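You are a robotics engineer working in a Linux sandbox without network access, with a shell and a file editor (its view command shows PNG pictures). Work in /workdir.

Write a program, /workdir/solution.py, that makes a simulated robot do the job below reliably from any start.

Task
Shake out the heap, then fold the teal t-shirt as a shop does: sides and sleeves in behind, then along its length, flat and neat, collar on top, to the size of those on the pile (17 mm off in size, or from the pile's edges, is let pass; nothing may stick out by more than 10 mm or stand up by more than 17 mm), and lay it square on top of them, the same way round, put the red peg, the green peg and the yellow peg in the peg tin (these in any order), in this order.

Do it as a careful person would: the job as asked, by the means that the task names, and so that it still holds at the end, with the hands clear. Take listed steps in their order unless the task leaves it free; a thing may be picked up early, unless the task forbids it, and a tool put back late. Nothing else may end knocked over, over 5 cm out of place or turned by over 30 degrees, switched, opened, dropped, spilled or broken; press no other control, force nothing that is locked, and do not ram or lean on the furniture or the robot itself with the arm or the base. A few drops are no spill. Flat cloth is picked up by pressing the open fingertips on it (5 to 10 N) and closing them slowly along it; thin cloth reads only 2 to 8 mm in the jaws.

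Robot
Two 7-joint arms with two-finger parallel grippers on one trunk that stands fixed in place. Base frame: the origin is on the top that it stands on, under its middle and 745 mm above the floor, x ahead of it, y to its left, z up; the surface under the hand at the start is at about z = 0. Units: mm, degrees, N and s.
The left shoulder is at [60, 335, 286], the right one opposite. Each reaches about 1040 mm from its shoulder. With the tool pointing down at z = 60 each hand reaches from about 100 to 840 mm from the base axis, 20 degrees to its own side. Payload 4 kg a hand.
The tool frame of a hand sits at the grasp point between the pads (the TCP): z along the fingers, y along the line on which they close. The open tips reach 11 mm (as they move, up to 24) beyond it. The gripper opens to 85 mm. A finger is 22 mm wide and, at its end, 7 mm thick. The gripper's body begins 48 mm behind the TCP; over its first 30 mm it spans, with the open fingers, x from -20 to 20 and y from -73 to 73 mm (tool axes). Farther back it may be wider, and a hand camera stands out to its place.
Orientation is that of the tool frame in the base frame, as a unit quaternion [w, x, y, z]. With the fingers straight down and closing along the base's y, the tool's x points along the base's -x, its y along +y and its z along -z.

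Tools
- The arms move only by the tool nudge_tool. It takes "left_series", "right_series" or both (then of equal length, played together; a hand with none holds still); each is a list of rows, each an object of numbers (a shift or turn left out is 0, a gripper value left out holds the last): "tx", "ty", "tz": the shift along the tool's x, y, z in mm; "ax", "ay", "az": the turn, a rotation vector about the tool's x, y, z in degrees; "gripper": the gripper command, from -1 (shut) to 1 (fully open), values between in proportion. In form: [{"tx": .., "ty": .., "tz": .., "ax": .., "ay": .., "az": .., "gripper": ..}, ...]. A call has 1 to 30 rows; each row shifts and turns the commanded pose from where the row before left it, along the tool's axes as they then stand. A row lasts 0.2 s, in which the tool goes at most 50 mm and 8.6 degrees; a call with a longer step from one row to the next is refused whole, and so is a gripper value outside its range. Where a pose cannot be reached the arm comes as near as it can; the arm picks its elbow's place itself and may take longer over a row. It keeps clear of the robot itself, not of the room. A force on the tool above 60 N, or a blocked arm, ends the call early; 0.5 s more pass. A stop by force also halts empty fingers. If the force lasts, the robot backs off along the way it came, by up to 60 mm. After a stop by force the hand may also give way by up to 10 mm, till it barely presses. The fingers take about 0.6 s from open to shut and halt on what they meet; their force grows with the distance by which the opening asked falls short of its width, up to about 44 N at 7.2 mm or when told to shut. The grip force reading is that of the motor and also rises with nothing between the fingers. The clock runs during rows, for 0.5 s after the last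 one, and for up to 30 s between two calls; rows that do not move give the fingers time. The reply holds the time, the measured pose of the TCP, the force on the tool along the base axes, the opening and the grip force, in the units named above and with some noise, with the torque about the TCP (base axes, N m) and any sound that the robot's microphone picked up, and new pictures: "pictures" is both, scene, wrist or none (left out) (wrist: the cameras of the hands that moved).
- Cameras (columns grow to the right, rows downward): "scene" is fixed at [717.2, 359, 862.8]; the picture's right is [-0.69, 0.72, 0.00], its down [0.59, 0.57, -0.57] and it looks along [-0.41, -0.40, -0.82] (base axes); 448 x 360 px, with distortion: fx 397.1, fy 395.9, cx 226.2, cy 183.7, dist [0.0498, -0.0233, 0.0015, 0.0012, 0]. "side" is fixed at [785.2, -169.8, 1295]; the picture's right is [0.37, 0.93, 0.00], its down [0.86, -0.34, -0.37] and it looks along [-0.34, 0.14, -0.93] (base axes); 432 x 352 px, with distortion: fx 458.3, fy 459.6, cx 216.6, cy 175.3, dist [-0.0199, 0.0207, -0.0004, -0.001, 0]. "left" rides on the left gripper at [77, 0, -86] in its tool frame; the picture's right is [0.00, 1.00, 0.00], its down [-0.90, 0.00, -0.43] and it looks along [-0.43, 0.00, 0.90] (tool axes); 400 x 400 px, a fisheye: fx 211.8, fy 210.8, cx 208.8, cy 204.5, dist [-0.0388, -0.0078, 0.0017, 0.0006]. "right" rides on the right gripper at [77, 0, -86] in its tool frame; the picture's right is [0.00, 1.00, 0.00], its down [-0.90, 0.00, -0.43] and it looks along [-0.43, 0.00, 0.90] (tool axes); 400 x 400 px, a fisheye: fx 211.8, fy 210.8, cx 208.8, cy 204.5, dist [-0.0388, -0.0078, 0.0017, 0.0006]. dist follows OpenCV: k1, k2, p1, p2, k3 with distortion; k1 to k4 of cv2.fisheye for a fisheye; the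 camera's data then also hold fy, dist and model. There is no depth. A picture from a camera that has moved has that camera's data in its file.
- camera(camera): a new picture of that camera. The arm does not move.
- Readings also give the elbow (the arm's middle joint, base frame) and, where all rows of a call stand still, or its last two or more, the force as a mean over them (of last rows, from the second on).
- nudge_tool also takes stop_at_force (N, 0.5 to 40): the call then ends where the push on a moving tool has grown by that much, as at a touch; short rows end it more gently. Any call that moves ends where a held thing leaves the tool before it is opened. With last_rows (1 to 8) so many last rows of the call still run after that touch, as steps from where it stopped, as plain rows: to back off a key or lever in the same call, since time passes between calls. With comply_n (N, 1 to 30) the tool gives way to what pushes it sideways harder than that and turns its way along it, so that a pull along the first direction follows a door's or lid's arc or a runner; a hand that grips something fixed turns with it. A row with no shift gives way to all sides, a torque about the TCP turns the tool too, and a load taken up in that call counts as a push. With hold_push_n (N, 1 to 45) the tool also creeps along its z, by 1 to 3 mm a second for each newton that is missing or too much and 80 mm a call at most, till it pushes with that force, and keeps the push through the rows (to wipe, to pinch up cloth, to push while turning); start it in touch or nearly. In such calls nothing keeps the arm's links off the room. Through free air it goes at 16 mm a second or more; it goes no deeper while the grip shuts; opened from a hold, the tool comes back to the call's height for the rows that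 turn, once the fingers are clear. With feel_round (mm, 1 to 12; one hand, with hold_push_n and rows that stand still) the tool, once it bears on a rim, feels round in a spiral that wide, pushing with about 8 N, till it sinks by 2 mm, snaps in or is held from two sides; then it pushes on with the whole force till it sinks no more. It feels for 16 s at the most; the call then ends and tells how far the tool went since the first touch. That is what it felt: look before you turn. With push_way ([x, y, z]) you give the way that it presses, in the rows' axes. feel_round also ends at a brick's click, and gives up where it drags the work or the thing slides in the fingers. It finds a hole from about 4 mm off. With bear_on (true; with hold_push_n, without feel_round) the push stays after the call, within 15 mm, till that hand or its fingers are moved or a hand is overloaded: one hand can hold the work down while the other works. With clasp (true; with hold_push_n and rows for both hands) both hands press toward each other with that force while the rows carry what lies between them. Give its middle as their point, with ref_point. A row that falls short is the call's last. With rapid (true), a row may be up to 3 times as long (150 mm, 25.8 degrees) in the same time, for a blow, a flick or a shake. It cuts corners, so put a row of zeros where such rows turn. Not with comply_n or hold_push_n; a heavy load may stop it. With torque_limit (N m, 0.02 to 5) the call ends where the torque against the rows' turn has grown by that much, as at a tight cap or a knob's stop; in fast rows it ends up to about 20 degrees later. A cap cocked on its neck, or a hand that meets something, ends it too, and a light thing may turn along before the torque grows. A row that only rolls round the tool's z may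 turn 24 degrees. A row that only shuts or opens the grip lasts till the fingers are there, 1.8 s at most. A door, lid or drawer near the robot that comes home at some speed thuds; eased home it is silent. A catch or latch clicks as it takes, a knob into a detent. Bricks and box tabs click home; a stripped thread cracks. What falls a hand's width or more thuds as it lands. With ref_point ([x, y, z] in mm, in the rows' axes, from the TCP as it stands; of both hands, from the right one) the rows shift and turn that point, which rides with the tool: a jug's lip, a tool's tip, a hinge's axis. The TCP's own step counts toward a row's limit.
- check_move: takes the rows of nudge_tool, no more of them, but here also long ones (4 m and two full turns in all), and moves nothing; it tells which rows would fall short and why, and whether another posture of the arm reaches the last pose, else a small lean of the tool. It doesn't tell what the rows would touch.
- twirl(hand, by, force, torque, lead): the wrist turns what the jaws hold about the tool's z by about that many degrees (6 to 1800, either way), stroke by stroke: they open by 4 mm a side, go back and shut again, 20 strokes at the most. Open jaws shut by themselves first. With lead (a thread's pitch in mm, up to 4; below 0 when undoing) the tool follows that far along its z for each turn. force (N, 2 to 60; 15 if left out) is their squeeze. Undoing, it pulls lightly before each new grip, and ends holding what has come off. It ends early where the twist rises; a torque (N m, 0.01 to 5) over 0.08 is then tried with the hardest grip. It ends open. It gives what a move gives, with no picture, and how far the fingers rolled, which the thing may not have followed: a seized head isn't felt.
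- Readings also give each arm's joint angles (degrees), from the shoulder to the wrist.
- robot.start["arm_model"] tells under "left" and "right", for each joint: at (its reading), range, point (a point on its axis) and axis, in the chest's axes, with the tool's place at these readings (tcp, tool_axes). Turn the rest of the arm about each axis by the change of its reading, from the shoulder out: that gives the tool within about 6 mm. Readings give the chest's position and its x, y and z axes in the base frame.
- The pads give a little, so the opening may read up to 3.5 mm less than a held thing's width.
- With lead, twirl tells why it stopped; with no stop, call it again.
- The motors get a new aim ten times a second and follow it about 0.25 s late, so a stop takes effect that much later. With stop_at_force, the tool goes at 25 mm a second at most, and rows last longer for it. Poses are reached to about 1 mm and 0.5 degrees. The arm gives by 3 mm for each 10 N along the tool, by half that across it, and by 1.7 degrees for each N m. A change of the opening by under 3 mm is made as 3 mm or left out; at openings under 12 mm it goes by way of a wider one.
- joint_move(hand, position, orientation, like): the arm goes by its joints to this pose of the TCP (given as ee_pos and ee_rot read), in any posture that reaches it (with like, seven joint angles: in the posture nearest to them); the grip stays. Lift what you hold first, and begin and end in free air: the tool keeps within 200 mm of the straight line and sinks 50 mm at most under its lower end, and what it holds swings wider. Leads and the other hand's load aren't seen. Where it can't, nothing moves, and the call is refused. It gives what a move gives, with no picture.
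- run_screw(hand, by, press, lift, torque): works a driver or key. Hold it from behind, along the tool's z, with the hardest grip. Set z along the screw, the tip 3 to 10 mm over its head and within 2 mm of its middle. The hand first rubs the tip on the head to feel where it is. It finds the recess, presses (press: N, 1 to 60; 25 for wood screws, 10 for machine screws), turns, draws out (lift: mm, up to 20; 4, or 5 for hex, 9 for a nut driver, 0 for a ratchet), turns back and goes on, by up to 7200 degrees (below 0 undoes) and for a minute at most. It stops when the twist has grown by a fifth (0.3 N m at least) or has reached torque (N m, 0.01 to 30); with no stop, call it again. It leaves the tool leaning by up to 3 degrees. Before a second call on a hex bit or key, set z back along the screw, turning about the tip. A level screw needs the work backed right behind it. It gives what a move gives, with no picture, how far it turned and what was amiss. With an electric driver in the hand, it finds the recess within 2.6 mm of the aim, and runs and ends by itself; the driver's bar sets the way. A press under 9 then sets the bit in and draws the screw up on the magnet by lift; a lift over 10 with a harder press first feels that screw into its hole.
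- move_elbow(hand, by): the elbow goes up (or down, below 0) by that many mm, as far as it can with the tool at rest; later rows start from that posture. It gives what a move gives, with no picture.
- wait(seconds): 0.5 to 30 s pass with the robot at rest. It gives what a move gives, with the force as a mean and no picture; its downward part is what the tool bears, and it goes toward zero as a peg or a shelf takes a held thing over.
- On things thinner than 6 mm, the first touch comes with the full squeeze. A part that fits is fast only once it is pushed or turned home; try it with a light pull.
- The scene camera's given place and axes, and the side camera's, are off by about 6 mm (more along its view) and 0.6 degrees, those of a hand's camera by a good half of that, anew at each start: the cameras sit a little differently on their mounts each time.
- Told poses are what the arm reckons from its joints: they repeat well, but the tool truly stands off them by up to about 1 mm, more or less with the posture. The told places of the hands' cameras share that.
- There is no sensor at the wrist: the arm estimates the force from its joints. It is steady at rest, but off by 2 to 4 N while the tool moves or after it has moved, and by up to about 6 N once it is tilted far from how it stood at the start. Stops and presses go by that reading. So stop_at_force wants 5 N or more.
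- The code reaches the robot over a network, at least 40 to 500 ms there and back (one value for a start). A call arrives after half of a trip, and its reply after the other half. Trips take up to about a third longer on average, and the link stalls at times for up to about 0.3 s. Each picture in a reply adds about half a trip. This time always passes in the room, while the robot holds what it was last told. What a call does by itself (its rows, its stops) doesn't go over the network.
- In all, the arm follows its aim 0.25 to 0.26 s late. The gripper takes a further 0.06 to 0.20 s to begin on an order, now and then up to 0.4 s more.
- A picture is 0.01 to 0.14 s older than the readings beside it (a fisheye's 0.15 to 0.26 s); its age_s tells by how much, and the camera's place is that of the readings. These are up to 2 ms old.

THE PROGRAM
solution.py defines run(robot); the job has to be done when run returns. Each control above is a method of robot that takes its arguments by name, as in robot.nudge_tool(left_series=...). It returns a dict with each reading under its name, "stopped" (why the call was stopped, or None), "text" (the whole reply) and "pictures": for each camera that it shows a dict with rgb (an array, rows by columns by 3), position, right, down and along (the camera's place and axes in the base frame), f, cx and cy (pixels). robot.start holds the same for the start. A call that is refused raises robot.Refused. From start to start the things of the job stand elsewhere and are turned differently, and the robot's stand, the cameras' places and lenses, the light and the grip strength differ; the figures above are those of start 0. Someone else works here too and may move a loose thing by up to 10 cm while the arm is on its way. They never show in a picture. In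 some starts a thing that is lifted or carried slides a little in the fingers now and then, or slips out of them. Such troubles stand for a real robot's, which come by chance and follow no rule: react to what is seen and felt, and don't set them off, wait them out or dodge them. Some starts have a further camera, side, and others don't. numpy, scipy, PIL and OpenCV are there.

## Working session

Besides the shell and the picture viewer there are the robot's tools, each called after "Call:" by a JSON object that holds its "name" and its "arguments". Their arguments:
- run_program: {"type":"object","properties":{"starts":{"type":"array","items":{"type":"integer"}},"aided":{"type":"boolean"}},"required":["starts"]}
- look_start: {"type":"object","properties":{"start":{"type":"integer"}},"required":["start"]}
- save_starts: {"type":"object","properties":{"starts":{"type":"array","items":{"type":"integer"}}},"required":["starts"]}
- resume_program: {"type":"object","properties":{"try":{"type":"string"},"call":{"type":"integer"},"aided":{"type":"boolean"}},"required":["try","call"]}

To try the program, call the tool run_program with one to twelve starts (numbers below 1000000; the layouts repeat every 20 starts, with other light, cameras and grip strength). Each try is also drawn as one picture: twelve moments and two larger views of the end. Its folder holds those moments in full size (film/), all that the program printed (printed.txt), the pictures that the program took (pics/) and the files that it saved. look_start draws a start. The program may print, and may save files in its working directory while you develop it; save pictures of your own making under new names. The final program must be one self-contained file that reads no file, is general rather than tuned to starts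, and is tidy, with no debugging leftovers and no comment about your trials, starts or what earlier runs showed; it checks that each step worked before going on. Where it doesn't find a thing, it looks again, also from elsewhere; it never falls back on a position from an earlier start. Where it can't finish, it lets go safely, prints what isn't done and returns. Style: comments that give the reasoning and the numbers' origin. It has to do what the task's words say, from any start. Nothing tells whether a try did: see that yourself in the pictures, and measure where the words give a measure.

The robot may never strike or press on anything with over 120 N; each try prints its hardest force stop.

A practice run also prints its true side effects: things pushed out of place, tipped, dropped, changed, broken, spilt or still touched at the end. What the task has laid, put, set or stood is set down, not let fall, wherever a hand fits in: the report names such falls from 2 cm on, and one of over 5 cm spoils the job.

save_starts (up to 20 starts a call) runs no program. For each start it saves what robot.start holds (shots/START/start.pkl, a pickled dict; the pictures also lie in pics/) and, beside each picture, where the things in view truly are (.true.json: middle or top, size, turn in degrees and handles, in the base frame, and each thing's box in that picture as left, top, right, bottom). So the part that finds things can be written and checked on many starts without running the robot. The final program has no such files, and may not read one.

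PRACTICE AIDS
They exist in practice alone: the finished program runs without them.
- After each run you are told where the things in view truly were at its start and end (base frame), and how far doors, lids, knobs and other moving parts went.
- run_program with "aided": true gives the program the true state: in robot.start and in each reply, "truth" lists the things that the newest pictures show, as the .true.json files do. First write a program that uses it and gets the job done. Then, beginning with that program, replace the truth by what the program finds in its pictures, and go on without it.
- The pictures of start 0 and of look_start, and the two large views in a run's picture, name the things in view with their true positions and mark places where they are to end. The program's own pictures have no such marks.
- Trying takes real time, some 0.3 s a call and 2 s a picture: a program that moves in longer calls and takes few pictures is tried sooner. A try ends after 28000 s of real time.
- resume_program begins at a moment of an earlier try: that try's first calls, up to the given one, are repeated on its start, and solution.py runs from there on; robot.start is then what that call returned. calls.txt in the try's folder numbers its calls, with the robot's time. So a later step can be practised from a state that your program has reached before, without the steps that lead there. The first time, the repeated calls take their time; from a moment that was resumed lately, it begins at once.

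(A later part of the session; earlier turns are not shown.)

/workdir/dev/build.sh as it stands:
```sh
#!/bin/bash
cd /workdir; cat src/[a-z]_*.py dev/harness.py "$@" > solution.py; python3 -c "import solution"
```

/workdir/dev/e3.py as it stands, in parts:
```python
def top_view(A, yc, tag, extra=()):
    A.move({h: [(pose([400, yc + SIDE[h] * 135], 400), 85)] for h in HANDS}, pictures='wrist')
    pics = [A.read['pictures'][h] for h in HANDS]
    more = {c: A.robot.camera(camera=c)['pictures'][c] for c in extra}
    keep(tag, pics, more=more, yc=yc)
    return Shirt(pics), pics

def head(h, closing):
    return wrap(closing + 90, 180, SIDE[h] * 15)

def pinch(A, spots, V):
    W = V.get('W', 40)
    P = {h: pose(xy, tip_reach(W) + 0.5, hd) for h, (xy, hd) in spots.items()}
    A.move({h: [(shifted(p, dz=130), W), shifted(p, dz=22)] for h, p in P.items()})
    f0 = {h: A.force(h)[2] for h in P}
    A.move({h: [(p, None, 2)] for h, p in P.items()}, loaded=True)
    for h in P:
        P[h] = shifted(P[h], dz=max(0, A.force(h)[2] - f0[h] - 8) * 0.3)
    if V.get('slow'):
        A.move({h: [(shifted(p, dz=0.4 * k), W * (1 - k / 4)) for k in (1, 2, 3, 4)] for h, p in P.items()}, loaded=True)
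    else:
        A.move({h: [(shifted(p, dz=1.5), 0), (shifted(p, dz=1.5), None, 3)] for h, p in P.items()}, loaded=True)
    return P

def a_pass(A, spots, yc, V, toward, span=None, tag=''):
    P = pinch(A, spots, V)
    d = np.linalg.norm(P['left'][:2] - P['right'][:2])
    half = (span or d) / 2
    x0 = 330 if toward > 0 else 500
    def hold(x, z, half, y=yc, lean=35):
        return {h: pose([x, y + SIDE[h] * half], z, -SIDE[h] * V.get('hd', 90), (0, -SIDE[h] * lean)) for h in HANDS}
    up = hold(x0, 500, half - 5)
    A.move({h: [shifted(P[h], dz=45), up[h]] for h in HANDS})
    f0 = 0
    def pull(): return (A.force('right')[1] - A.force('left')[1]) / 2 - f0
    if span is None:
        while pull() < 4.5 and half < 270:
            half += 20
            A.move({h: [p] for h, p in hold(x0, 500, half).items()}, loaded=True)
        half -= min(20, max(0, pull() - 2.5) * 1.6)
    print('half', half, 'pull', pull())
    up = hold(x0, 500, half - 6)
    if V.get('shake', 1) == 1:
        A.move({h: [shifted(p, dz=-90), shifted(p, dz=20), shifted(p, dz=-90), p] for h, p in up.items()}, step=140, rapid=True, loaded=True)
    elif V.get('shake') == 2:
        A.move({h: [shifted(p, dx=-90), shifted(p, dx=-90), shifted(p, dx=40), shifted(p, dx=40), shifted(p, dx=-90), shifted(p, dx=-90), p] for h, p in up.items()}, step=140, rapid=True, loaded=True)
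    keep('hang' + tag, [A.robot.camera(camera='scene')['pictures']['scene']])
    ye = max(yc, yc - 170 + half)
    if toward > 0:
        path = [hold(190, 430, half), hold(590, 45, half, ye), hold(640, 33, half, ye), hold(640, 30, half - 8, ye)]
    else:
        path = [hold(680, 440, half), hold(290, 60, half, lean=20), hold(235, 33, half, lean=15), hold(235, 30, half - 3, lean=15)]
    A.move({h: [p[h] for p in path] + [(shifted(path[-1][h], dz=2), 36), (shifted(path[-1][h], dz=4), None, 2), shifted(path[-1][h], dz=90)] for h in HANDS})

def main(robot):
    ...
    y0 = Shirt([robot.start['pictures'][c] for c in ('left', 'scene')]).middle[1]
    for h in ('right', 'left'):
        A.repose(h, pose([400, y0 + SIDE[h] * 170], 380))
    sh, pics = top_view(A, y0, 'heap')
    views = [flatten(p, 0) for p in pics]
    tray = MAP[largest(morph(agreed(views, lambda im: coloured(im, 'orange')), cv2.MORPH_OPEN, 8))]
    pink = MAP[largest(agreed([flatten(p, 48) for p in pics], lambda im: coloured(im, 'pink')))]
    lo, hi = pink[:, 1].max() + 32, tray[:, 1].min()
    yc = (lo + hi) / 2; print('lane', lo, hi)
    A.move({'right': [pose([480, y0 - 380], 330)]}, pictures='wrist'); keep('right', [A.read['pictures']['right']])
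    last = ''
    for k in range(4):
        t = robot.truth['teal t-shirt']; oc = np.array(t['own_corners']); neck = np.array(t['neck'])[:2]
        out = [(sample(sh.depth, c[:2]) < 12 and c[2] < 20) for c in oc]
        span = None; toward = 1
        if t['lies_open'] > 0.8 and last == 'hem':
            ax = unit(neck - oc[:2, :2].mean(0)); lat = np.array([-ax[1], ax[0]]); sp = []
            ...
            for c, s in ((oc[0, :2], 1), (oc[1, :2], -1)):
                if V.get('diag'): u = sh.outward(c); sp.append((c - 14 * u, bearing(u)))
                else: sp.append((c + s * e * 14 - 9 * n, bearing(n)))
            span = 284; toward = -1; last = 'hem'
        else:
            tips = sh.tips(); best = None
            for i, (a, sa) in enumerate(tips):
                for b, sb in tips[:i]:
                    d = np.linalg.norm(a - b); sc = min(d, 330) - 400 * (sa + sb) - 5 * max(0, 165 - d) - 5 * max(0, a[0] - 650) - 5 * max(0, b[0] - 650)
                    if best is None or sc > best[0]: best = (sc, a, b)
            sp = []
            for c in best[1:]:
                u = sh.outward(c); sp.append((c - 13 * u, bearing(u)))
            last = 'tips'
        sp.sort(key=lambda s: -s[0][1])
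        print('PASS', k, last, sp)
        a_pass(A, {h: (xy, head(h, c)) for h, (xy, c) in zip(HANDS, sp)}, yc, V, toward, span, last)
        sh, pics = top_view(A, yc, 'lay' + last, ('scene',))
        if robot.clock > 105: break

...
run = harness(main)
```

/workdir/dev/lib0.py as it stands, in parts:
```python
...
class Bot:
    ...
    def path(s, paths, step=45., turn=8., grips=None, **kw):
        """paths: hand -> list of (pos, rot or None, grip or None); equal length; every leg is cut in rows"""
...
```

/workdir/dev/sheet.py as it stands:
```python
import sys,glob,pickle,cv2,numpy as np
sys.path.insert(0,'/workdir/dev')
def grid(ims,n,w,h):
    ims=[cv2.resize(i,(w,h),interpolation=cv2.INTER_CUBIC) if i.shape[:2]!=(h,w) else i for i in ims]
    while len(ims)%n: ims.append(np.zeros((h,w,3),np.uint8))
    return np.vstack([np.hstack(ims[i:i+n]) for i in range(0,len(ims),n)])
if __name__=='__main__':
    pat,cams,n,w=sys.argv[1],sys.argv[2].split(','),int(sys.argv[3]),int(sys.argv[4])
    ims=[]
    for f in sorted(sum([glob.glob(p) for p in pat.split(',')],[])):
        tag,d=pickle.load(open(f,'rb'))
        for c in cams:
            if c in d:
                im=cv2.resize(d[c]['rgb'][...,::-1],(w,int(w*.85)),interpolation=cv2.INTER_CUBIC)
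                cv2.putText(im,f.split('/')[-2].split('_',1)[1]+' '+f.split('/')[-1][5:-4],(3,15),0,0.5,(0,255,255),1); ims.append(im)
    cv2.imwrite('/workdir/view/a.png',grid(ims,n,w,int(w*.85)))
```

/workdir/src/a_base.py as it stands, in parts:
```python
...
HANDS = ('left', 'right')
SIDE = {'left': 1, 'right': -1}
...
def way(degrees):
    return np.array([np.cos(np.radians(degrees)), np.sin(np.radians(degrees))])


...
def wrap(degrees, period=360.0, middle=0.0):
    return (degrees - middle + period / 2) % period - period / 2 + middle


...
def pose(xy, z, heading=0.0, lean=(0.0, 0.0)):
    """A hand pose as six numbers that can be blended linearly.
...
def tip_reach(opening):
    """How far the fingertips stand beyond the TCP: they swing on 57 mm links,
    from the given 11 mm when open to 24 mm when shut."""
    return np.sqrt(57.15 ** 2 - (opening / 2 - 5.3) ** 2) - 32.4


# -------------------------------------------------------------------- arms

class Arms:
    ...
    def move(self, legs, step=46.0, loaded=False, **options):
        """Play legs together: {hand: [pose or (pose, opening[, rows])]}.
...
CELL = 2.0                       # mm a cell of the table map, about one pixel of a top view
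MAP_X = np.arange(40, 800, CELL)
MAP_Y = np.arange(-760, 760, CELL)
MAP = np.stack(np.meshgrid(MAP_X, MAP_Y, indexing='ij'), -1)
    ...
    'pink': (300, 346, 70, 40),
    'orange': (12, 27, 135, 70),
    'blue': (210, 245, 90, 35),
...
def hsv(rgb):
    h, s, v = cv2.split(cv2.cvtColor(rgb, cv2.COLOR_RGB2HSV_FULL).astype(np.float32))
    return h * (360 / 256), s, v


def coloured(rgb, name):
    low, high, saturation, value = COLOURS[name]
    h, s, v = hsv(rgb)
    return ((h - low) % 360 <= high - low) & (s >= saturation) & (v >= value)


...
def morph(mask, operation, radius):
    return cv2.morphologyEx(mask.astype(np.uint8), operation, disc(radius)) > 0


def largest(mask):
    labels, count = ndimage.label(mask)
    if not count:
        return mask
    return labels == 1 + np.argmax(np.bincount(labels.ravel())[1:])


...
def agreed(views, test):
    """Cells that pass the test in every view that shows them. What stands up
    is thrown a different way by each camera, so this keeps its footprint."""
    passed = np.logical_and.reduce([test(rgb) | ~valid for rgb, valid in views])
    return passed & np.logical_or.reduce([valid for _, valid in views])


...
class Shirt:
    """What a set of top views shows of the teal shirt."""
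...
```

```bash
cd /workdir; python3 - <<'E'
s=open('/workdir/src/a_base.py').read()
s=s.replace('''# -------------------------------------------------------------------- arms
''','''def strain(hand, poses):
    """How far poses lie outside the arm's comfortable range (0 inside it).

    From the arm model: upper arm 421, forearm 314, wrist to TCP 310 mm. The
    elbow's limits keep the wrist 245 to 735 mm from the shoulder, the wrist
    bends by 117 degrees at most, and it rolls by 175 either way.
    """
    poses = np.atleast_2d(poses)
    angle = np.linalg.norm(poses[:, 4:], axis=1, keepdims=True) + 1e-9
    tool = np.c_[poses[:, 4:] / angle * np.sin(np.radians(angle)), -np.cos(np.radians(angle))]
    span = poses[:, :3] - 310 * tool - [60, 335 * SIDE[hand], 286]
    length = np.linalg.norm(span, axis=1)
    along = span / length[:, None]
    up = [0, 0, 1] - along * along[:, 2:]
    up /= np.linalg.norm(up, axis=1, keepdims=True) + 1e-9
    a = np.clip((421 ** 2 - 314 ** 2 + length ** 2) / (2 * length), 0, 421)
    forearm = span - a[:, None] * along - np.sqrt(421 ** 2 - a ** 2)[:, None] * up
    bend = np.degrees(np.arccos(np.clip(
        (forearm * tool).sum(1) / np.linalg.norm(forearm, axis=1), -1, 1)))
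    roll = abs(poses[:, 3] - np.degrees(np.arctan2(span[:, 1], span[:, 0])))
    return (np.maximum(0, length - 712) + np.maximum(0, 275 - length)
            + 3 * np.maximum(0, bend - 106) + 3 * np.maximum(0, roll - 150))


def eased(hand, p):
    """The pose with the least change of lean that the arm reaches well."""
    change = np.stack(np.meshgrid(*[np.arange(-60, 61, 3.0)] * 2), -1).reshape(-1, 2)
    poses = p + np.c_[np.zeros((len(change), 4)), change]
    return poses[np.argmin(2 * strain(hand, poses) + np.linalg.norm(change, axis=1))]


def pinch_pose(hand, xy, closing, opening, freedom=0.0, table=0.0):
    """A pose with both fingertips on the table round xy, and what it costs.

    The jaws close along the bearing closing, give or take freedom. The hand
    may lean only about that line, else one fingertip would lift; less far
    towards the camera's side, where the camera would meet the table.
    """
    options = []
    for slew in np.arange(-freedom, freedom + 1, 15.0):
        for heading in wrap(closing + slew + np.array([90, 270])):
            for lean in np.arange(-30, 46, 3.0):
                c, s = way(lean)
                # The pad, 22 mm wide, lands on its corner when it leans.
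                p = pose(xy - way(heading) * (tip_reach(opening) - 8) * s,
                         table + tip_reach(opening) * c + 11 * abs(s), heading, lean * way(heading))
                options.append(np.r_[p, abs(lean) + 0.4 * abs(slew) + 0.05 * abs(heading)])
    options = np.array(options)
    cost = options[:, 6] + 2 * strain(hand, options[:, :6])
    return options[np.argmin(cost), :6], cost.min()


# -------------------------------------------------------------------- arms
''')
s=s.replace("""    'orange':""","""    'wood': (20, 48, 30, 70),
    'orange':""")
open('/workdir/src/a_base.py','w').write(s)
s=open('/workdir/dev/e3.py').read()
s=s.replace("P = {h: pose(xy, tip_reach(W) + 0.5, hd) for h, (xy, hd) in spots.items()}","P = {h: pinch_pose(h, xy, hd, W, 45, 0.5)[0] for h, (xy, hd) in spots.items()}; print(P)")
s=s.replace("{h: (xy, head(h, c)) for h, (xy, c) in zip(HANDS, sp)}","dict(zip(HANDS, sp))")
s=s.replace("return {h: pose([x, y + SIDE[h] * half], z, -SIDE[h] * V.get('hd', 90), (0, -SIDE[h] * lean)) for h in HANDS}","return {h: eased(h, pose([x, y + SIDE[h] * half], z, hd[h], (0, -SIDE[h] * lean))) for h in HANDS}")
s=s.replace("    x0 = 330 if","    hd = {h: P[h][3] if V.get('hd') else (90 if P[h][3] > 0 else -90) for h in HANDS}\n    x0 = 330 if")
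s=s.replace("lean=35):","lean=15):").replace(", lean=20)",", lean=0)").replace(", lean=15)",", lean=0)",2)
s=s.replace("def hold(x, z, half, y=yc, lean=0)","def hold(x, z, half, y=yc, lean=15)")
s=s.replace("hold(190, 430, half), hold(590, 45, half, ye), hold(640, 33, half, ye), hold(640, 30, half - 8, ye)","hold(FAR - 500, 430, half), hold(FAR - 115, 50, half, ye), hold(FAR - 65, 33, half, ye), hold(FAR - 65, 30, half - 8, ye)")
s=s.replace("path = [hold(680, 440, half), hold(290, 60, half, lean=0), hold(235, 33, half, lean=0), hold(235, 30, half - 3, lean=15)]","path = [hold(FAR - 20, 440, half), hold(FAR - 410, 60, half, lean=0), hold(FAR - 470, 33, half, lean=0), hold(FAR - 470, 30, half - 3, lean=0)]")
s=s.replace("    yc = (lo + hi) / 2; print('lane', lo, hi)","    global FAR\n    wood = largest(morph(agreed(views, lambda im: coloured(im, 'wood')), cv2.MORPH_OPEN, 8))\n    yc = (lo + hi) / 2; FAR = np.median([MAP_X[np.flatnonzero(c)[-1]] for c in wood[:, abs(MAP_Y - yc) < 100].T]); print('lane', lo, hi, FAR)")
s=s.replace("A.move({h: [(pose([400, yc + SIDE[h] * 135], 400), 85)] for h in HANDS}","A.move({h: [(pose([390, yc + SIDE[h] * 135], 400), 85)] for h in HANDS}")
s=s.replace("a[0] - 650","a[0] - FAR + 30").replace("b[0] - 650","b[0] - FAR + 30")
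open('/workdir/dev/e3.py','w').write(s)
E
grep -n "hold(" dev/e3.py; dev/build.sh dev/e3.py
cat > dev/fake.py <<'E'
"""kinematic stand-in, only to catch crashes: poses follow the rows, pictures are replayed"""
import pickle, json, numpy as np, os, sys
from scipy.spatial.transform import Rotation as R
class Fake:
    class Refused(Exception): pass
    def __init__(s, S, pics=None):
        s.start = pickle.load(open(f'/workdir/shots/{S}/start.pkl', 'rb')); s.pics = pics or s.start['pictures']
        s.start['truth'] = json.load(open(f'/workdir/shots/{S}/pics/000_scene.true.json'))['things']
        s.st = dict(s.start)
    def out(s):
        s.st['pictures'] = s.pics() if callable(s.pics) else s.pics; s.st['text'] = ''; return dict(s.st)
    def camera(s, camera): return {'pictures': s.out()['pictures']}
    def wait(s, seconds): s.st['clock'] += seconds; return s.out()
    def joint_move(s, hand, position, orientation, like=None):
        s.st[hand + '_ee_pos'] = position; s.st[hand + '_ee_rot'] = orientation; return s.out()
    def nudge_tool(s, rapid=False, **kw):
        n = 0
        for h in ('left', 'right'):
            rows = kw.get(h + '_series')
            if not rows: continue
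            assert len(rows) <= 30 and n in (0, len(rows)); n = len(rows); json.dumps(rows)
            p = np.array(s.st[h + '_ee_pos']); w, x, y, z = s.st[h + '_ee_rot']; r = R.from_quat([x, y, z, w])
            for row in rows:
                t = np.array([row.get(k, 0) for k in ('tx', 'ty', 'tz')]); a = np.array([row.get(k, 0) for k in ('ax', 'ay', 'az')])
                assert np.linalg.norm(t) <= (150 if rapid else 50) and np.linalg.norm(a) <= (25.8 if rapid else 8.6), row
                p = p + r.apply(t); r = r * R.from_rotvec(a, degrees=True)
                if 'gripper' in row: s.st[h + '_gripper_width'] = max(3.5, (row['gripper'] + 1) * 42.5)
            x, y, z, w = r.as_quat(); s.st[h + '_ee_pos'] = p.tolist(); s.st[h + '_ee_rot'] = [w, x, y, z]
        s.st['clock'] += n * .2 + .5
        return s.out()
if __name__ == '__main__':
    S = int(sys.argv[1]); os.makedirs(f'/tmp/fk/x_start{S}', exist_ok=True); os.chdir(f'/tmp/fk/x_start{S}')
    sys.path.insert(0, '/workdir'); import solution
    solution.run(Fake(S % 20))
E
python3 dev/fake.py 0; cut -c1-220 /tmp/fk/x_start0/log.txt | head -32
```

```text
32:    def hold(x, z, half, y=yc, lean=15):
34:    up = hold(x0, 500, half - 5)
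41:            A.move({h: [p] for h, p in hold(x0, 500, half).items()}, loaded=True)
44:    up = hold(x0, 500, half - 6)
52:        path = [hold(FAR - 500, 430, half), hold(FAR - 115, 50, half, ye), hold(FAR - 65, 33, half, ye), hold(FAR - 65, 30, half - 8, ye)]
54:        path = [hold(FAR - 20, 440, half), hold(FAR - 410, 60, half, lean=0), hold(FAR - 470, 33, half, lean=0), hold(FAR - 470, 30, half - 3, lean=0)]
real 1 
{}
   #1 0/0.0 main n0 L[422,182,352] w85.1 f[0,0,0] j[-25,83,153] R[400,60,380] w85.1 f[0,0,0] j[-38,77,140] |
   #2 0/0.0 main n0 L[400,400,380] w85.1 f[0,0,0] j[-25,83,153] R[400,60,380] w85.1 f[0,0,0] j[-38,77,140] |
   #3 0/0.7 top_view n1 L[390,365,400] w85.0 f[0,0,0] j[-25,83,153] R[390,95,400] w85.0 f[0,0,0] j[-38,77,140] |
SNAP 1 heap {'top_z': 117.0, 'own_corners': [[417.0, 287.0, 1.0], [437.0, 237.0, 2.0], [420.0, 127.0, 1.0], [352.0, 282.0, 1.0]], 'lies_open': 0.18, 'neck': [409.0, 213.0, 56.0]}
lane 28.0 432.0 670.0
   #4 0/2.4 main n6 L[390,365,400] w85.0 f[0,0,0] j[-25,83,153] R[480,-150,330] w85.0 f[0,0,0] j[-38,77,140] |
SNAP 2 right {'top_z': 117.0, 'own_corners': [[417.0, 287.0, 1.0], [437.0, 237.0, 2.0], [420.0, 127.0, 1.0], [352.0, 282.0, 1.0]], 'lies_open': 0.18, 'neck': [409.0, 213.0, 56.0]}
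PASS 0 tips [(array([331.03066291, 296.64868312]), 134.00063777734817), (array([448.88975552, 140.74999759]), -31.28065473597835)]
{'left': array([331.03066291, 296.64868312,  23.32709933,  44.00063778,
         0.        ,   0.        ]), 'right': array([448.88975552, 140.74999759,  23.32709933,  58.71934526,
         0.        ,   0.        ])}
   #5 0/5.1 pinch n11 L[331,297,45] w40.0 f[0,0,0] j[-25,83,153] R[449,141,45] w40.0 f[0,0,0] j[-38,77,140] |
   #6 0/6.0 pinch n2 L[331,297,23] w40.0 f[0,0,0] j[-25,83,153] R[449,141,23] w40.0 f[0,0,0] j[-38,77,140] |
   #7 0/7.3 pinch n4 L[331,297,25] w3.5 f[0,0,0] j[-25,83,153] R[449,141,25] w3.5 f[0,0,0] j[-38,77,140] |
   #8 0/10.0 a_pass n11 L[330,323,500] w3.5 f[0,0,0] j[-25,83,153] R[330,137,500] w3.5 f[0,0,0] j[-38,77,140] |
   #9 0/10.7 a_pass n1 L[330,348,500] w3.5 f[0,0,0] j[-25,83,153] R[330,112,500] w3.5 f[0,0,0] j[-38,77,140] |
   #10 0/11.4 a_pass n1 L[330,368,500] w3.5 f[0,0,0] j[-25,83,153] R[330,92,500] w3.5 f[0,0,0] j[-38,77,140] |
   #11 0/12.1 a_pass n1 L[330,388,500] w3.5 f[0,0,0] j[-25,83,153] R[330,72,500] w3.5 f[0,0,0] j[-38,77,140] |
   #12 0/12.8 a_pass n1 L[330,408,500] w3.5 f[0,0,0] j[-25,83,153] R[330,52,500] w3.5 f[0,0,0] j[-38,77,140] |
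   #13 0/13.5 a_pass n1 L[330,428,500] w3.5 f[0,0,0] j[-25,83,153] R[330,32,500] w3.5 f[0,0,0] j[-38,77,140] |
   #14 0/14.2 a_pass n1 L[330,448,500] w3.5 f[0,0,0] j[-25,83,153] R[330,12,500] w3.5 f[0,0,0] j[-38,77,140] |
   #15 0/14.9 a_pass n1 L[330,468,500] w3.5 f[0,0,0] j[-25,83,153] R[330,-8,500] w3.5 f[0,0,0] j[-38,77,140] |
   #16 0/15.6 a_pass n1 L[330,488,500] w3.5 f[0,0,0] j[-25,83,153] R[330,-28,500] w3.5 f[0,0,0] j[-38,77,140] |
   #17 0/16.3 a_pass n1 L[330,508,500] w3.5 f[0,0,0] j[-25,83,153] R[330,-48,500] w3.5 f[0,0,0] j[-38,77,140] |
half 277.71791782902005 pull 0.0
   #18 0/17.6 a_pass n4 L[330,502,500] w3.5 f[0,0,0] j[-25,83,153] R[330,-42,500] w3.5 f[0,0,0] j[-38,77,140] |
SNAP 3 hangtips {'top_z': 117.0, 'own_corners': [[417.0, 287.0, 1.0], [437.0, 237.0, 2.0], [420.0, 127.0, 1.0], [352.0, 282.0, 1.0]], 'lies_open': 0.18, 'neck': [409.0, 213.0, 56.0]}
   #20 0/22.9 a_pass n24 L[605,607,120] w36.0 f[0,0,0] j[-25,83,153] R[605,68,120] w36.0 f[0,0,0] j[-38,77,140] |
   #21 0/26.0 top_view n13 L[390,365,400] w85.0 f[0,0,0] j[-25,83,153] R[390,95,400] w85.0 f[0,0,0] j[-38,77,140] |
SNAP 4 laytips {'top_z': 117.0, 'own_corners': [[417.0, 287.0, 1.0], [437.0, 237.0, 2.0], [420.0, 127.0, 1.0], [352.0, 282.0, 1.0]], 'lies_open': 0.18, 'neck': [409.0, 213.0, 56.0]}
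PASS 1 tips [(array([331.03066291, 296.64868312]), 134.00063777734817), (array([448.88975552, 140.74999759]), -31.28065473597835)]
```

```bash
cd /workdir; python3 - <<'E'
s=open('/workdir/dev/e3.py').read()
s=s.replace("ye = max(yc, yc - 170 + half)","ye = max(yc, PEG + 55 + half)")
s=s.replace("global FAR","global FAR, PEG")
s=s.replace("print('lane', lo, hi, FAR)","""clutter = ~morph(agreed(views, lambda im: coloured(im, 'wood') & (hsv(im)[1] < 135)) | morph(sh.mask, cv2.MORPH_DILATE, 40), cv2.MORPH_CLOSE, 3)
    zone = (MAP[..., 0] > FAR - 190) & (MAP[..., 0] < FAR - 15) & (MAP[..., 1] < yc - 100)
    PEG = MAP[clutter & zone][:, 1].max(); print('lane', lo, hi, FAR, PEG)""")
open('/workdir/dev/e3.py','w').write(s)
E
dev/build.sh dev/e3.py; for s in 0 1 2 3 4 5 6 7 8 9 12 14; do python3 dev/fake.py $s >/dev/null; grep lane /tmp/fk/x_start$s/log.txt; done
```

```text
lane 28.0 432.0 670.0 38.0
lane -180.0 200.0 716.0 -200.0
lane -162.0 230.0 718.0 -144.0
lane -232.0 198.0 716.0 -174.0
lane -176.0 250.0 718.0 -190.0
lane -286.0 218.0 720.0 -250.0
lane -170.0 338.0 714.0 -266.0
lane 16.0 438.0 208.0 126.0
lane -236.0 142.0 662.0 -276.0
lane -306.0 212.0 662.0 -266.0
lane -328.0 146.0 710.0 -192.0
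lane -252.0 178.0 712.0 -170.0
```

```bash
cd /workdir; sed -i "s/    'wood': (20, 48, 30, 70),/    'wood': (20, 64, 30, 70),/" src/a_base.py; sed -i "s/PEG = MAP\[clutter & zone\]\[:, 1\].max();/PEG = min(yc - 170, MAP[clutter \& zone][:, 1].max()); FAR = max(FAR, 660);/" dev/e3.py; dev/build.sh dev/e3.py; for s in 7; do python3 dev/fake.py $s >/dev/null; grep lane /tmp/fk/x_start$s/log.txt; done
```

```text
lane 16.0 438.0 710.0 4.0
```

Call:
{"name": "run_program", "arguments": {"starts": [0,1,2,3,4,5,6,7,8,9,12,14], "aided": true}}

```text
start 0: the program ran to its end; ended at 0 s after 1 calls; force stops 0; side effects: none; picture: runs/004_start0/film.png
truly, at the start (base frame, mm): teal t-shirt middle [410.0, 243.0, 35.0], its own corners (two of the hem, then the upper outer ends) [[417.0, 287.0, 1.0], [437.0, 237.0, 2.0], [420.0, 127.0, 1.0], [352.0, 282.0, 1.0]], the middle of its top edge [409.0, 213.0, 56.0], 18% lying open; red peg middle [557.0, -136.0, 16.0], turned 173.0 degrees; peg tin top [576.0, -224.0, 13.0], turned -176.0 degrees; green peg middle [584.0, -85.0, 16.0], turned 5.0 degrees; yellow peg middle [585.0, -21.0, 16.0], turned 154.0 degrees; folded pink t-shirt middle [295.0, -103.0, 40.0], turned 72.0 degrees; folded yellow t-shirt middle [289.0, -94.0, 19.0], turned 70.0 degrees; peg board middle [570.0, -139.0, 5.0], turned 94.0 degrees; peg tin middle [576.0, -224.0, 27.0], turned -176.0 degrees; linen board middle [290.0, -98.0, 5.0], turned 71.0 degrees
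truly, at the end (base frame, mm): teal t-shirt middle [410.0, 243.0, 35.0], its own corners (two of the hem, then the upper outer ends) [[417.0, 287.0, 1.0], [437.0, 237.0, 2.0], [420.0, 127.0, 1.0], [352.0, 282.0, 1.0]], the middle of its top edge [409.0, 213.0, 56.0], 18% lying open; red peg middle [557.0, -136.0, 16.0], turned 173.0 degrees; peg tin top [576.0, -224.0, 13.0], turned -176.0 degrees; green peg middle [584.0, -85.0, 16.0], turned 5.0 degrees; yellow peg middle [585.0, -21.0, 16.0], turned 154.0 degrees; folded pink t-shirt middle [295.0, -103.0, 40.0], turned 72.0 degrees; folded yellow t-shirt middle [289.0, -94.0, 19.0], turned 70.0 degrees; peg board middle [570.0, -139.0, 5.0], turned 94.0 degrees; peg tin middle [576.0, -224.0, 27.0], turned -176.0 degrees; linen board middle [290.0, -98.0, 5.0], turned 71.0 degrees
real 1 py", line 369, in g
    rep = f(**kw); s.n += 1; s.take(rep)
           ~~~~~~~~~~~~^^
Refused: it found no way there; nothing moved

start 1: the program ran to its end; ended at 135 s after 39 calls; force stops 0; side effects: none; picture: runs/004_start1/film.png
truly, at the start (base frame, mm): teal t-shirt middle [463.0, -11.0, 32.0], its own corners (two of the hem, then the upper outer ends) [[384.0, -16.0, 1.0], [456.0, -7.0, 1.0], [512.0, -109.0, 1.0], [408.0, 66.0, 1.0]], the middle of its top edge [547.0, -33.0, 5.0], 21% lying open; red peg middle [609.0, -391.0, 16.0], turned -169.0 degrees; peg tin top [615.0, -482.0, 13.0], turned -173.0 degrees; green peg middle [599.0, -338.0, 16.0], turned -176.0 degrees; yellow peg middle [622.0, -252.0, 16.0], turned -85.0 degrees; peg tin middle [615.0, -482.0, 27.0], turned -173.0 degrees; peg board middle [606.0, -398.0, 5.0], turned 97.0 degrees; folded pink t-shirt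 middle [351.0, -299.0, 40.0], turned 83.0 degrees; folded yellow t-shirt middle [342.0, -283.0, 19.0], turned 80.0 degrees; linen board middle [345.0, -295.0, 5.0], turned 82.0 degrees
truly, at the end (base frame, mm): teal t-shirt middle [440.0, 25.0, 6.0], its own corners (two of the hem, then the upper outer ends) [[223.0, 170.0, 2.0], [227.0, -131.0, 7.0], [514.0, -126.0, 1.0], [506.0, 181.0, 1.0]], the middle of its top edge [639.0, 22.0, 2.0], 84% lying open; red peg middle [609.0, -391.0, 16.0], turned -169.0 degrees; peg tin top [615.0, -482.0, 13.0], turned -173.0 degrees; green peg middle [599.0, -338.0, 16.0], turned -176.0 degrees; yellow peg middle [622.0, -252.0, 16.0], turned -85.0 degrees; folded pink t-shirt middle [351.0, -299.0, 40.0], turned 83.0 degrees; folded yellow t-shirt middle [342.0, -283.0, 19.0], turned 80.0 degrees; washing tray middle [299.0, 328.0, 30.0], turned -168.0 degrees; linen board middle [345.0, -295.0, 5.0], turned 82.0 degrees
real 1118

start 2: the program ran to its end; ended at 112 s after 49 calls; force stops 2, the hardest at 60 N; side effects: none; picture: runs/004_start2/film.png
truly, at the start (base frame, mm): teal t-shirt middle [457.0, -29.0, 32.0], its own corners (two of the hem, then the upper outer ends) [[536.0, -25.0, 1.0], [464.0, -34.0, 1.0], [408.0, 69.0, 1.0], [512.0, -106.0, 1.0]], the middle of its top edge [373.0, -7.0, 5.0], 21% lying open; red peg middle [611.0, -417.0, 16.0], turned 167.0 degrees; peg tin top [602.0, -492.0, 13.0], turned 174.0 degrees; green peg middle [610.0, -367.0, 16.0], turned 12.0 degrees; yellow peg middle [619.0, -293.0, 16.0], turned -6.0 degrees; folded pink t-shirt middle [338.0, -288.0, 40.0], turned 106.0 degrees; peg tin middle [602.0, -492.0, 27.0], turned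 174.0 degrees; folded yellow t-shirt middle [325.0, -289.0, 19.0], turned 104.0 degrees; linen board middle [331.0, -287.0, 5.0], turned 105.0 degrees; peg board middle [611.0, -407.0, 5.0], turned 84.0 degrees
truly, at the end (base frame, mm): teal t-shirt middle [461.0, 343.0, 29.0], its own corners (two of the hem, then the upper outer ends) [[450.0, 298.0, 6.0], [383.0, 376.0, 5.0], [409.0, 293.0, 5.0], [658.0, 321.0, 7.0]], the middle of its top edge [461.0, 299.0, 18.0], 31% lying open; red peg middle [611.0, -417.0, 16.0], turned 167.0 degrees; peg tin top [602.0, -492.0, 13.0], turned 174.0 degrees; green peg middle [610.0, -367.0, 16.0], turned 12.0 degrees; yellow peg middle [619.0, -293.0, 16.0], turned -6.0 degrees; folded pink t-shirt middle [340.0, -293.0, 40.0], turned 100.0 degrees; washing tray middle [360.0, 347.0, 30.0], turned 180.0 degrees; folded yellow t-shirt middle [324.0, -290.0, 19.0], turned 102.0 degrees; linen board middle [331.0, -287.0, 5.0], turned 105.0 degrees
real 970

start 3: the program ran to its end; ended at 117 s after 51 calls; force stops 0; side effects: none; picture: runs/004_start3/film.png
truly, at the start (base frame, mm): teal t-shirt middle [463.0, -11.0, 32.0], its own corners (two of the hem, then the upper outer ends) [[384.0, -16.0, 1.0], [456.0, -7.0, 1.0], [512.0, -109.0, 1.0], [408.0, 66.0, 1.0]], the middle of its top edge [547.0, -33.0, 5.0], 21% lying open; red peg middle [609.0, -374.0, 16.0], turned -176.0 degrees; peg tin top [633.0, -460.0, 13.0], turned -170.0 degrees; green peg middle [628.0, -321.0, 16.0], turned -2.0 degrees; yellow peg middle [601.0, -266.0, 16.0], turned 0.0 degrees; folded pink t-shirt middle [375.0, -356.0, 40.0], turned 95.0 degrees; folded yellow t-shirt middle [361.0, -352.0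, 19.0], turned 92.0 degrees; linen board middle [368.0, -353.0, 5.0], turned 94.0 degrees; peg board middle [605.0, -380.0, 5.0], turned 90.0 degrees; peg tin middle [633.0, -460.0, 27.0], turned -170.0 degrees
truly, at the end (base frame, mm): teal t-shirt middle [566.0, 19.0, 7.0], its own corners (two of the hem, then the upper outer ends) [[643.0, 247.0, 17.0], [517.0, 70.0, 9.0], [625.0, -198.0, 25.0], [434.0, 157.0, 1.0]], the middle of its top edge [435.0, -88.0, 8.0], 63% lying open; red peg middle [609.0, -374.0, 16.0], turned -176.0 degrees; peg tin top [633.0, -460.0, 13.0], turned -170.0 degrees; green peg middle [628.0, -321.0, 16.0], turned -2.0 degrees; yellow peg middle [601.0, -266.0, 16.0], turned 0.0 degrees; folded pink t-shirt middle [375.0, -356.0, 40.0], turned 95.0 degrees; folded yellow t-shirt middle [361.0, -352.0, 19.0], turned 92.0 degrees; washing tray middle [357.0, 337.0, 30.0], turned -167.0 degrees; linen board middle [368.0, -353.0, 5.0], turned 94.0 degrees
real 981

start 4: the program ran to its end; ended at 90 s after 38 calls; force stops 0; side effects: none; picture: runs/004_start4/film.png
truly, at the start (base frame, mm): teal t-shirt middle [457.0, 21.0, 32.0], its own corners (two of the hem, then the upper outer ends) [[536.0, 25.0, 1.0], [464.0, 16.0, 1.0], [408.0, 119.0, 1.0], [512.0, -56.0, 1.0]], the middle of its top edge [373.0, 43.0, 5.0], 21% lying open; red peg middle [562.0, -381.0, 16.0], turned -15.0 degrees; peg tin top [578.0, -473.0, 13.0], turned 178.0 degrees; green peg middle [583.0, -329.0, 16.0], turned 175.0 degrees; yellow peg middle [581.0, -274.0, 16.0], turned -2.0 degrees; folded pink t-shirt middle [331.0, -308.0, 40.0], turned 73.0 degrees; peg tin middle [578.0, -473.0, 27.0], turned 178.0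 degrees; peg board middle [581.0, -389.0, 5.0], turned 88.0 degrees; folded yellow t-shirt middle [324.0, -298.0, 19.0], turned 71.0 degrees; linen board middle [325.0, -303.0, 5.0], turned 72.0 degrees
truly, at the end (base frame, mm): teal t-shirt middle [496.0, 51.0, 5.0], its own corners (two of the hem, then the upper outer ends) [[278.0, -116.0, 3.0], [280.0, 196.0, 5.0], [580.0, 188.0, 1.0], [588.0, -98.0, 1.0]], the middle of its top edge [689.0, 60.0, 2.0], 86% lying open; red peg middle [562.0, -381.0, 16.0], turned -15.0 degrees; peg tin top [578.0, -473.0, 13.0], turned 178.0 degrees; green peg middle [583.0, -329.0, 16.0], turned 175.0 degrees; yellow peg middle [581.0, -274.0, 16.0], turned -2.0 degrees; folded pink t-shirt middle [331.0, -308.0, 40.0], turned 73.0 degrees; washing tray middle [289.0, 384.0, 30.0], turned -172.0 degrees; folded yellow t-shirt middle [324.0, -298.0, 19.0], turned 71.0 degrees
real 708

start 5: the program ran to its end; ended at 126 s after 48 calls; force stops 0; side effects: none; picture: runs/004_start5/film.png
truly, at the start (base frame, mm): teal t-shirt middle [460.0, -33.0, 35.0], its own corners (two of the hem, then the upper outer ends) [[453.0, -77.0, 1.0], [433.0, -27.0, 2.0], [451.0, 82.0, 1.0], [518.0, -73.0, 1.0]], the middle of its top edge [461.0, -4.0, 56.0], 18% lying open; red peg middle [624.0, -390.0, 16.0], turned 179.0 degrees; peg tin top [613.0, -480.0, 13.0], turned 175.0 degrees; green peg middle [625.0, -336.0, 16.0], turned 172.0 degrees; yellow peg middle [625.0, -282.0, 16.0], turned -5.0 degrees; folded pink t-shirt middle [358.0, -421.0, 40.0], turned 107.0 degrees; folded yellow t-shirt middle [345.0, -421.0, 19.0], turned 104.0 degrees; linen board middle [350.0, -419.0, 5.0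], turned 106.0 degrees; peg tin middle [613.0, -480.0, 27.0], turned 175.0 degrees; peg board middle [620.0, -396.0, 5.0], turned 85.0 degrees
truly, at the end (base frame, mm): teal t-shirt middle [634.0, -56.0, 8.0], its own corners (two of the hem, then the upper outer ends) [[632.0, -250.0, 5.0], [479.0, -51.0, 6.0], [614.0, 168.0, 10.0], [582.0, -226.0, 1.0]], the middle of its top edge [568.0, 20.0, 2.0], 45% lying open; red peg middle [624.0, -390.0, 16.0], turned 179.0 degrees; peg tin top [613.0, -480.0, 13.0], turned 175.0 degrees; green peg middle [625.0, -336.0, 16.0], turned 172.0 degrees; yellow peg middle [625.0, -282.0, 16.0], turned -5.0 degrees; washing tray middle [301.0, 309.0, 30.0], turned -171.0 degrees; folded pink t-shirt middle [358.0, -421.0, 40.0], turned 107.0 degrees
truly, parts that move: pink box inner wall turns from 90 (shut) to 0 (open) degrees: 0 at the start, 0 to 0 on the way, 0 at the end
real 1198

start 6: the program ran to its end; ended at 120 s after 46 calls; force stops 5, the hardest at 80 N; side effects: none; picture: runs/004_start6/film.png
truly, at the start (base frame, mm): teal t-shirt middle [460.0, -7.0, 35.0], its own corners (two of the hem, then the upper outer ends) [[467.0, 37.0, 1.0], [487.0, -13.0, 2.0], [469.0, -123.0, 1.0], [402.0, 33.0, 1.0]], the middle of its top edge [459.0, -36.0, 56.0], 18% lying open; red peg middle [612.0, -413.0, 16.0], turned -178.0 degrees; peg tin top [605.0, -504.0, 13.0], turned 178.0 degrees; green peg middle [610.0, -359.0, 16.0], turned 175.0 degrees; yellow peg middle [639.0, -301.0, 16.0], turned 134.0 degrees; peg tin middle [605.0, -504.0, 27.0], turned 178.0 degrees; peg board middle [608.0, -419.0, 5.0], turned 88.0 degrees; folded pink t-shirt middle [359.0, -281.0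, 40.0], turned 95.0 degrees; folded yellow t-shirt middle [346.0, -276.0, 19.0], turned 92.0 degrees; linen board middle [352.0, -278.0, 5.0], turned 94.0 degrees
truly, at the end (base frame, mm): teal t-shirt middle [490.0, -48.0, 16.0], its own corners (two of the hem, then the upper outer ends) [[426.0, -66.0, 2.0], [239.0, -55.0, 3.0], [574.0, -147.0, 23.0], [556.0, 65.0, 1.0]], the middle of its top edge [508.0, -96.0, 2.0], 44% lying open; red peg middle [612.0, -413.0, 16.0], turned -178.0 degrees; peg tin top [605.0, -504.0, 13.0], turned 178.0 degrees; green peg middle [610.0, -359.0, 16.0], turned 175.0 degrees; yellow peg middle [639.0, -301.0, 16.0], turned 134.0 degrees; washing tray middle [345.0, 313.0, 30.0], turned -178.0 degrees; folded pink t-shirt middle [359.0, -281.0, 40.0], turned 95.0 degrees; folded yellow t-shirt middle [346.0, -276.0, 19.0], turned 92.0 degrees
real 876

start 7: the program ran to its end; ended at 118 s after 55 calls; force stops 1, the hardest at 60 N; side effects: none; picture: runs/004_start7/film.png
truly, at the start (base frame, mm): teal t-shirt middle [460.0, 193.0, 35.0], its own corners (two of the hem, then the upper outer ends) [[467.0, 237.0, 1.0], [487.0, 187.0, 2.0], [469.0, 77.0, 1.0], [402.0, 233.0, 1.0]], the middle of its top edge [459.0, 163.0, 56.0], 18% lying open; red peg middle [663.0, -146.0, 7.0], turned -93.0 degrees; peg tin top [588.0, -266.0, 13.0], turned -175.0 degrees; green peg middle [576.0, -122.0, 16.0], turned -178.0 degrees; yellow peg middle [593.0, -4.0, 7.0], turned 7.0 degrees; folded pink t-shirt middle [342.0, -104.0, 40.0], turned 94.0 degrees; folded yellow t-shirt middle [329.0, -99.0, 19.0], turned 91.0 degrees; linen board middle [335.0, -101.0, 5.0], turned 93.0 degrees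; peg board middle [581.0, -181.0, 5.0], turned 95.0 degrees; peg tin middle [588.0, -266.0, 27.0], turned -175.0 degrees
truly, at the end (base frame, mm): teal t-shirt middle [587.0, 341.0, 7.0], its own corners (two of the hem, then the upper outer ends) [[483.0, 318.0, 17.0], [649.0, 86.0, 4.0], [438.0, 211.0, 1.0], [651.0, 591.0, 2.0]], the middle of its top edge [494.0, 459.0, 12.0], 55% lying open; red peg middle [663.0, -146.0, 7.0], turned -93.0 degrees; peg tin top [588.0, -266.0, 13.0], turned -175.0 degrees; green peg middle [576.0, -122.0, 16.0], turned -178.0 degrees; yellow peg middle [593.0, -4.0, 7.0], turned 7.0 degrees; washing tray middle [260.0, 589.0, 30.0], turned -178.0 degrees; folded pink t-shirt middle [342.0, -104.0, 40.0], turned 94.0 degrees
truly, parts that move: pink box left side turns from 90 (shut) to 0 (open) degrees: 0 at the start, 0 to 0 on the way, 0 at the end; pink box left front ear turns from 90 (shut) to 0 (open) degrees: -0 at the start, -0 to -0 on the way, -0 at the end; pink box wall top turns from 90 (shut) to 0 (open) degrees: -0 at the start, -0 to -0 on the way, -0 at the end; pink box front wall turns from 90 (shut) to 0 (open) degrees: -0 at the start, -0 to -0 on the way, -0 at the end; pink box inner wall turns from 90 (shut) to 0 (open) degrees: 0 at the start, 0 to 0 on the way, 0 at the end
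real 1057

start 8: the program ran to its end; ended at 122 s after 49 calls; force stops 1, the hardest at 60 N; side effects: none; picture: runs/004_start8/film.png
truly, at the start (base frame, mm): teal t-shirt middle [413.0, -61.0, 32.0], its own corners (two of the hem, then the upper outer ends) [[334.0, -65.0, 1.0], [406.0, -56.0, 1.0], [462.0, -159.0, 1.0], [358.0, 16.0, 1.0]], the middle of its top edge [497.0, -83.0, 5.0], 21% lying open; red peg middle [552.0, -447.0, 16.0], turned -176.0 degrees; peg tin top [547.0, -538.0, 13.0], turned 180.0 degrees; green peg middle [548.0, -393.0, 16.0], turned 177.0 degrees; yellow peg middle [525.0, -317.0, 16.0], turned -53.0 degrees; peg tin middle [547.0, -538.0, 27.0], turned 180.0 degrees; peg board middle [547.0, -453.0, 5.0], turned 90.0 degrees; folded pink t-shirt middle [328.0, -352.0, 40.0], turned 89.0 degrees; folded yellow t-shirt middle [318.0, -342.0, 19.0], turned 86.0 degrees; linen board middle [321.0, -349.0, 5.0], turned 87.0 degrees
truly, at the end (base frame, mm): teal t-shirt middle [453.0, -42.0, 5.0], its own corners (two of the hem, then the upper outer ends) [[231.0, 109.0, 2.0], [233.0, -204.0, 9.0], [523.0, -212.0, 1.0], [530.0, 143.0, 22.0]], the middle of its top edge [645.0, -41.0, 2.0], 89% lying open; red peg middle [552.0, -447.0, 16.0], turned -176.0 degrees; peg tin top [547.0, -538.0, 13.0], turned 180.0 degrees; green peg middle [548.0, -393.0, 16.0], turned 177.0 degrees; yellow peg middle [525.0, -317.0, 16.0], turned -53.0 degrees; folded pink t-shirt middle [328.0, -352.0, 40.0], turned 89.0 degrees; folded yellow t-shirt middle [318.0, -342.0, 19.0], turned 86.0 degrees; washing tray middle [284.0, 256.0, 30.0], turned 175.0 degrees; linen board middle [321.0, -349.0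, 5.0], turned 87.0 degrees
real 1004

start 9: the program ran to its end; ended at 120 s after 53 calls; force stops 0; side effects: none; picture: runs/004_start9/film.png
truly, at the start (base frame, mm): teal t-shirt middle [410.0, -83.0, 35.0], its own corners (two of the hem, then the upper outer ends) [[403.0, -127.0, 1.0], [383.0, -77.0, 2.0], [401.0, 32.0, 1.0], [468.0, -123.0, 1.0]], the middle of its top edge [411.0, -54.0, 56.0], 18% lying open; red peg middle [569.0, -462.0, 16.0], turned -172.0 degrees; peg tin top [572.0, -553.0, 13.0], turned -176.0 degrees; green peg middle [561.0, -408.0, 16.0], turned -179.0 degrees; yellow peg middle [568.0, -290.0, 7.0], turned -23.0 degrees; folded pink t-shirt middle [297.0, -429.0, 40.0], turned 88.0 degrees; folded yellow t-shirt middle [287.0, -419.0, 19.0], turned 85.0 degrees; peg board middle [566.0, -468.0, 5.0], turned 94.0 degrees; peg tin middle [572.0, -553.0, 27.0], turned -176.0 degrees; linen board middle [290.0, -426.0, 5.0], turned 86.0 degrees
truly, at the end (base frame, mm): teal t-shirt middle [475.0, -57.0, 6.0], its own corners (two of the hem, then the upper outer ends) [[261.0, -223.0, 3.0], [262.0, 53.0, 2.0], [531.0, 94.0, 1.0], [555.0, -195.0, 6.0]], the middle of its top edge [670.0, -41.0, 2.0], 87% lying open; red peg middle [569.0, -462.0, 16.0], turned -172.0 degrees; peg tin top [572.0, -553.0, 13.0], turned -176.0 degrees; green peg middle [561.0, -408.0, 16.0], turned -179.0 degrees; yellow peg middle [568.0, -290.0, 7.0], turned -23.0 degrees; folded pink t-shirt middle [297.0, -429.0, 40.0], turned 88.0 degrees
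real 954

start 12: the program ran to its end; ended at 129 s after 43 calls; force stops 0; side effects: none; picture: runs/004_start12/film.png
truly, at the start (base frame, mm): teal t-shirt middle [460.0, -57.0, 35.0], its own corners (two of the hem, then the upper outer ends) [[467.0, -13.0, 1.0], [487.0, -63.0, 2.0], [469.0, -173.0, 1.0], [402.0, -17.0, 1.0]], the middle of its top edge [459.0, -87.0, 56.0], 18% lying open; red peg middle [611.0, -421.0, 16.0], turned -172.0 degrees; peg tin top [614.0, -512.0, 13.0], turned -176.0 degrees; green peg middle [622.0, -371.0, 16.0], turned -158.0 degrees; yellow peg middle [596.0, -313.0, 16.0], turned 4.0 degrees; folded pink t-shirt middle [335.0, -477.0, 40.0], turned 119.0 degrees; folded yellow t-shirt middle [323.0, -472.0, 19.0], turned 117.0 degrees; linen board middle [328.0, -477.0, 5.0], turned 118.0 degrees; peg tin middle [614.0, -512.0, 27.0], turned -176.0 degrees; peg board middle [608.0, -427.0, 5.0], turned 94.0 degrees
truly, at the end (base frame, mm): teal t-shirt middle [593.0, 57.0, 8.0], its own corners (two of the hem, then the upper outer ends) [[655.0, 325.0, 2.0], [502.0, 89.0, 2.0], [658.0, -178.0, 3.0], [420.0, 137.0, 1.0]], the middle of its top edge [524.0, -85.0, 2.0], 53% lying open; red peg middle [611.0, -421.0, 16.0], turned -172.0 degrees; peg tin top [614.0, -512.0, 13.0], turned -176.0 degrees; green peg middle [622.0, -371.0, 16.0], turned -158.0 degrees; yellow peg middle [596.0, -313.0, 16.0], turned 4.0 degrees; folded pink t-shirt middle [335.0, -477.0, 40.0], turned 119.0 degrees
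real 1123

start 14: the program ran to its end; ended at 107 s after 39 calls; force stops 0; side effects: none; picture: runs/004_start14/film.png
truly, at the start (base frame, mm): teal t-shirt middle [457.0, -29.0, 32.0], its own corners (two of the hem, then the upper outer ends) [[536.0, -25.0, 1.0], [464.0, -34.0, 1.0], [408.0, 69.0, 1.0], [512.0, -106.0, 1.0]], the middle of its top edge [373.0, -7.0, 5.0], 21% lying open; red peg middle [557.0, -355.0, 16.0], turned 135.0 degrees; peg tin top [603.0, -470.0, 13.0], turned -179.0 degrees; green peg middle [665.0, -287.0, 16.0], turned -92.0 degrees; yellow peg middle [596.0, -271.0, 16.0], turned 1.0 degrees; folded pink t-shirt middle [360.0, -378.0, 40.0], turned 87.0 degrees; peg tin middle [603.0, -470.0, 27.0], turned -179.0 degrees; folded yellow t-shirt middle [350.0, -367.0, 19.0], turned 85.0 degrees; linen board middle [353.0, -374.0, 5.0], turned 86.0 degrees; peg board middle [601.0, -385.0, 5.0], turned 91.0 degrees
truly, at the end (base frame, mm): teal t-shirt middle [476.0, -40.0, 8.0], its own corners (two of the hem, then the upper outer ends) [[274.0, -102.0, 19.0], [265.0, 94.0, 2.0], [517.0, 108.0, 13.0], [547.0, -135.0, 5.0]], the middle of its top edge [674.0, -39.0, 2.0], 67% lying open; red peg middle [557.0, -355.0, 16.0], turned 135.0 degrees; peg tin top [603.0, -470.0, 13.0], turned -179.0 degrees; green peg middle [665.0, -287.0, 16.0], turned -92.0 degrees; yellow peg middle [596.0, -271.0, 16.0], turned 1.0 degrees; folded pink t-shirt middle [360.0, -378.0, 40.0], turned 87.0 degrees; folded yellow t-shirt middle [350.0, -367.0, 19.0], turned 85.0 degrees; washing tray middle [349.0, 309.0, 30.0], turned -169.0 degrees; linen board middle [353.0, -374.0, 5.0], turned 86.0 degrees
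real 915
```

```bash
cd /workdir; cat > dev/lays.py <<'E'
import sys,glob,pickle
sys.path[:0]=['/workdir/dev','/workdir/src']
from sheet import grid
from a_base import *
def load(p):
    fs=sum([glob.glob(q) for q in p.split(',')],[])
    return sorted(fs,key=lambda f:(f.split('/')[-2].split('_')[0],int(f.split('/')[-2].split('start')[1].split('_')[0]),f))
def tile(f,draw=True):
    d=pickle.load(open(f,'rb')); sh=Shirt(d['pictures'])
    (a,va),(b,vb)=sh.views[0],sh.views[-1]
    w=np.clip((MAP[...,1]-d['yc'])/60+.5,0.001,.999)*va; w2=(1-w)*vb+1e-6
    im=((a*w[...,None]+b*w2[...,None])/(w+w2)[...,None]).astype(np.uint8)[...,::-1].copy()
    t=d['truth'].get('teal t-shirt')
    px=lambda p:(int((p[1]-MAP_Y[0])/CELL),int((p[0]-MAP_X[0])/CELL))
    if draw and t:
        for c,col in zip(t['own_corners']+[t['neck']],[(0,0,255)]*2+[(255,0,0)]*2+[(255,255,255)]): cv2.circle(im,px(c),3,col,-1)
    return d,sh,im,px
def crop(im,d,f,txt=''):
    j=px0=int((d['yc']+20-MAP_Y[0])/CELL); im=im[55:355,max(0,j-165):max(0,j-165)+330].copy()
    cv2.putText(im,f.split('/')[-2].split('_start')[1]+' '+f.split('/')[-1][6:-4]+' '+txt,(3,15),0,0.5,(0,0,0),3)
    cv2.putText(im,f.split('/')[-2].split('_start')[1]+' '+f.split('/')[-1][6:-4]+' '+txt,(3,15),0,0.5,(0,255,255),1); return im
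if __name__=='__main__':
    ims=[]
    for f in load(sys.argv[1]):
        d,sh,im,px=tile(f); ims.append(crop(im,d,f,str(d['truth'].get('teal t-shirt',{}).get('lies_open',''))))
    w=int(sys.argv[3]); cv2.imwrite('/workdir/view/a.png',grid(ims,int(sys.argv[2]),w,int(w*300/330)))
E
python3 dev/lays.py 'runs/004_start*/*lay*.pkl' 8 250
```

```text
(no output)
```

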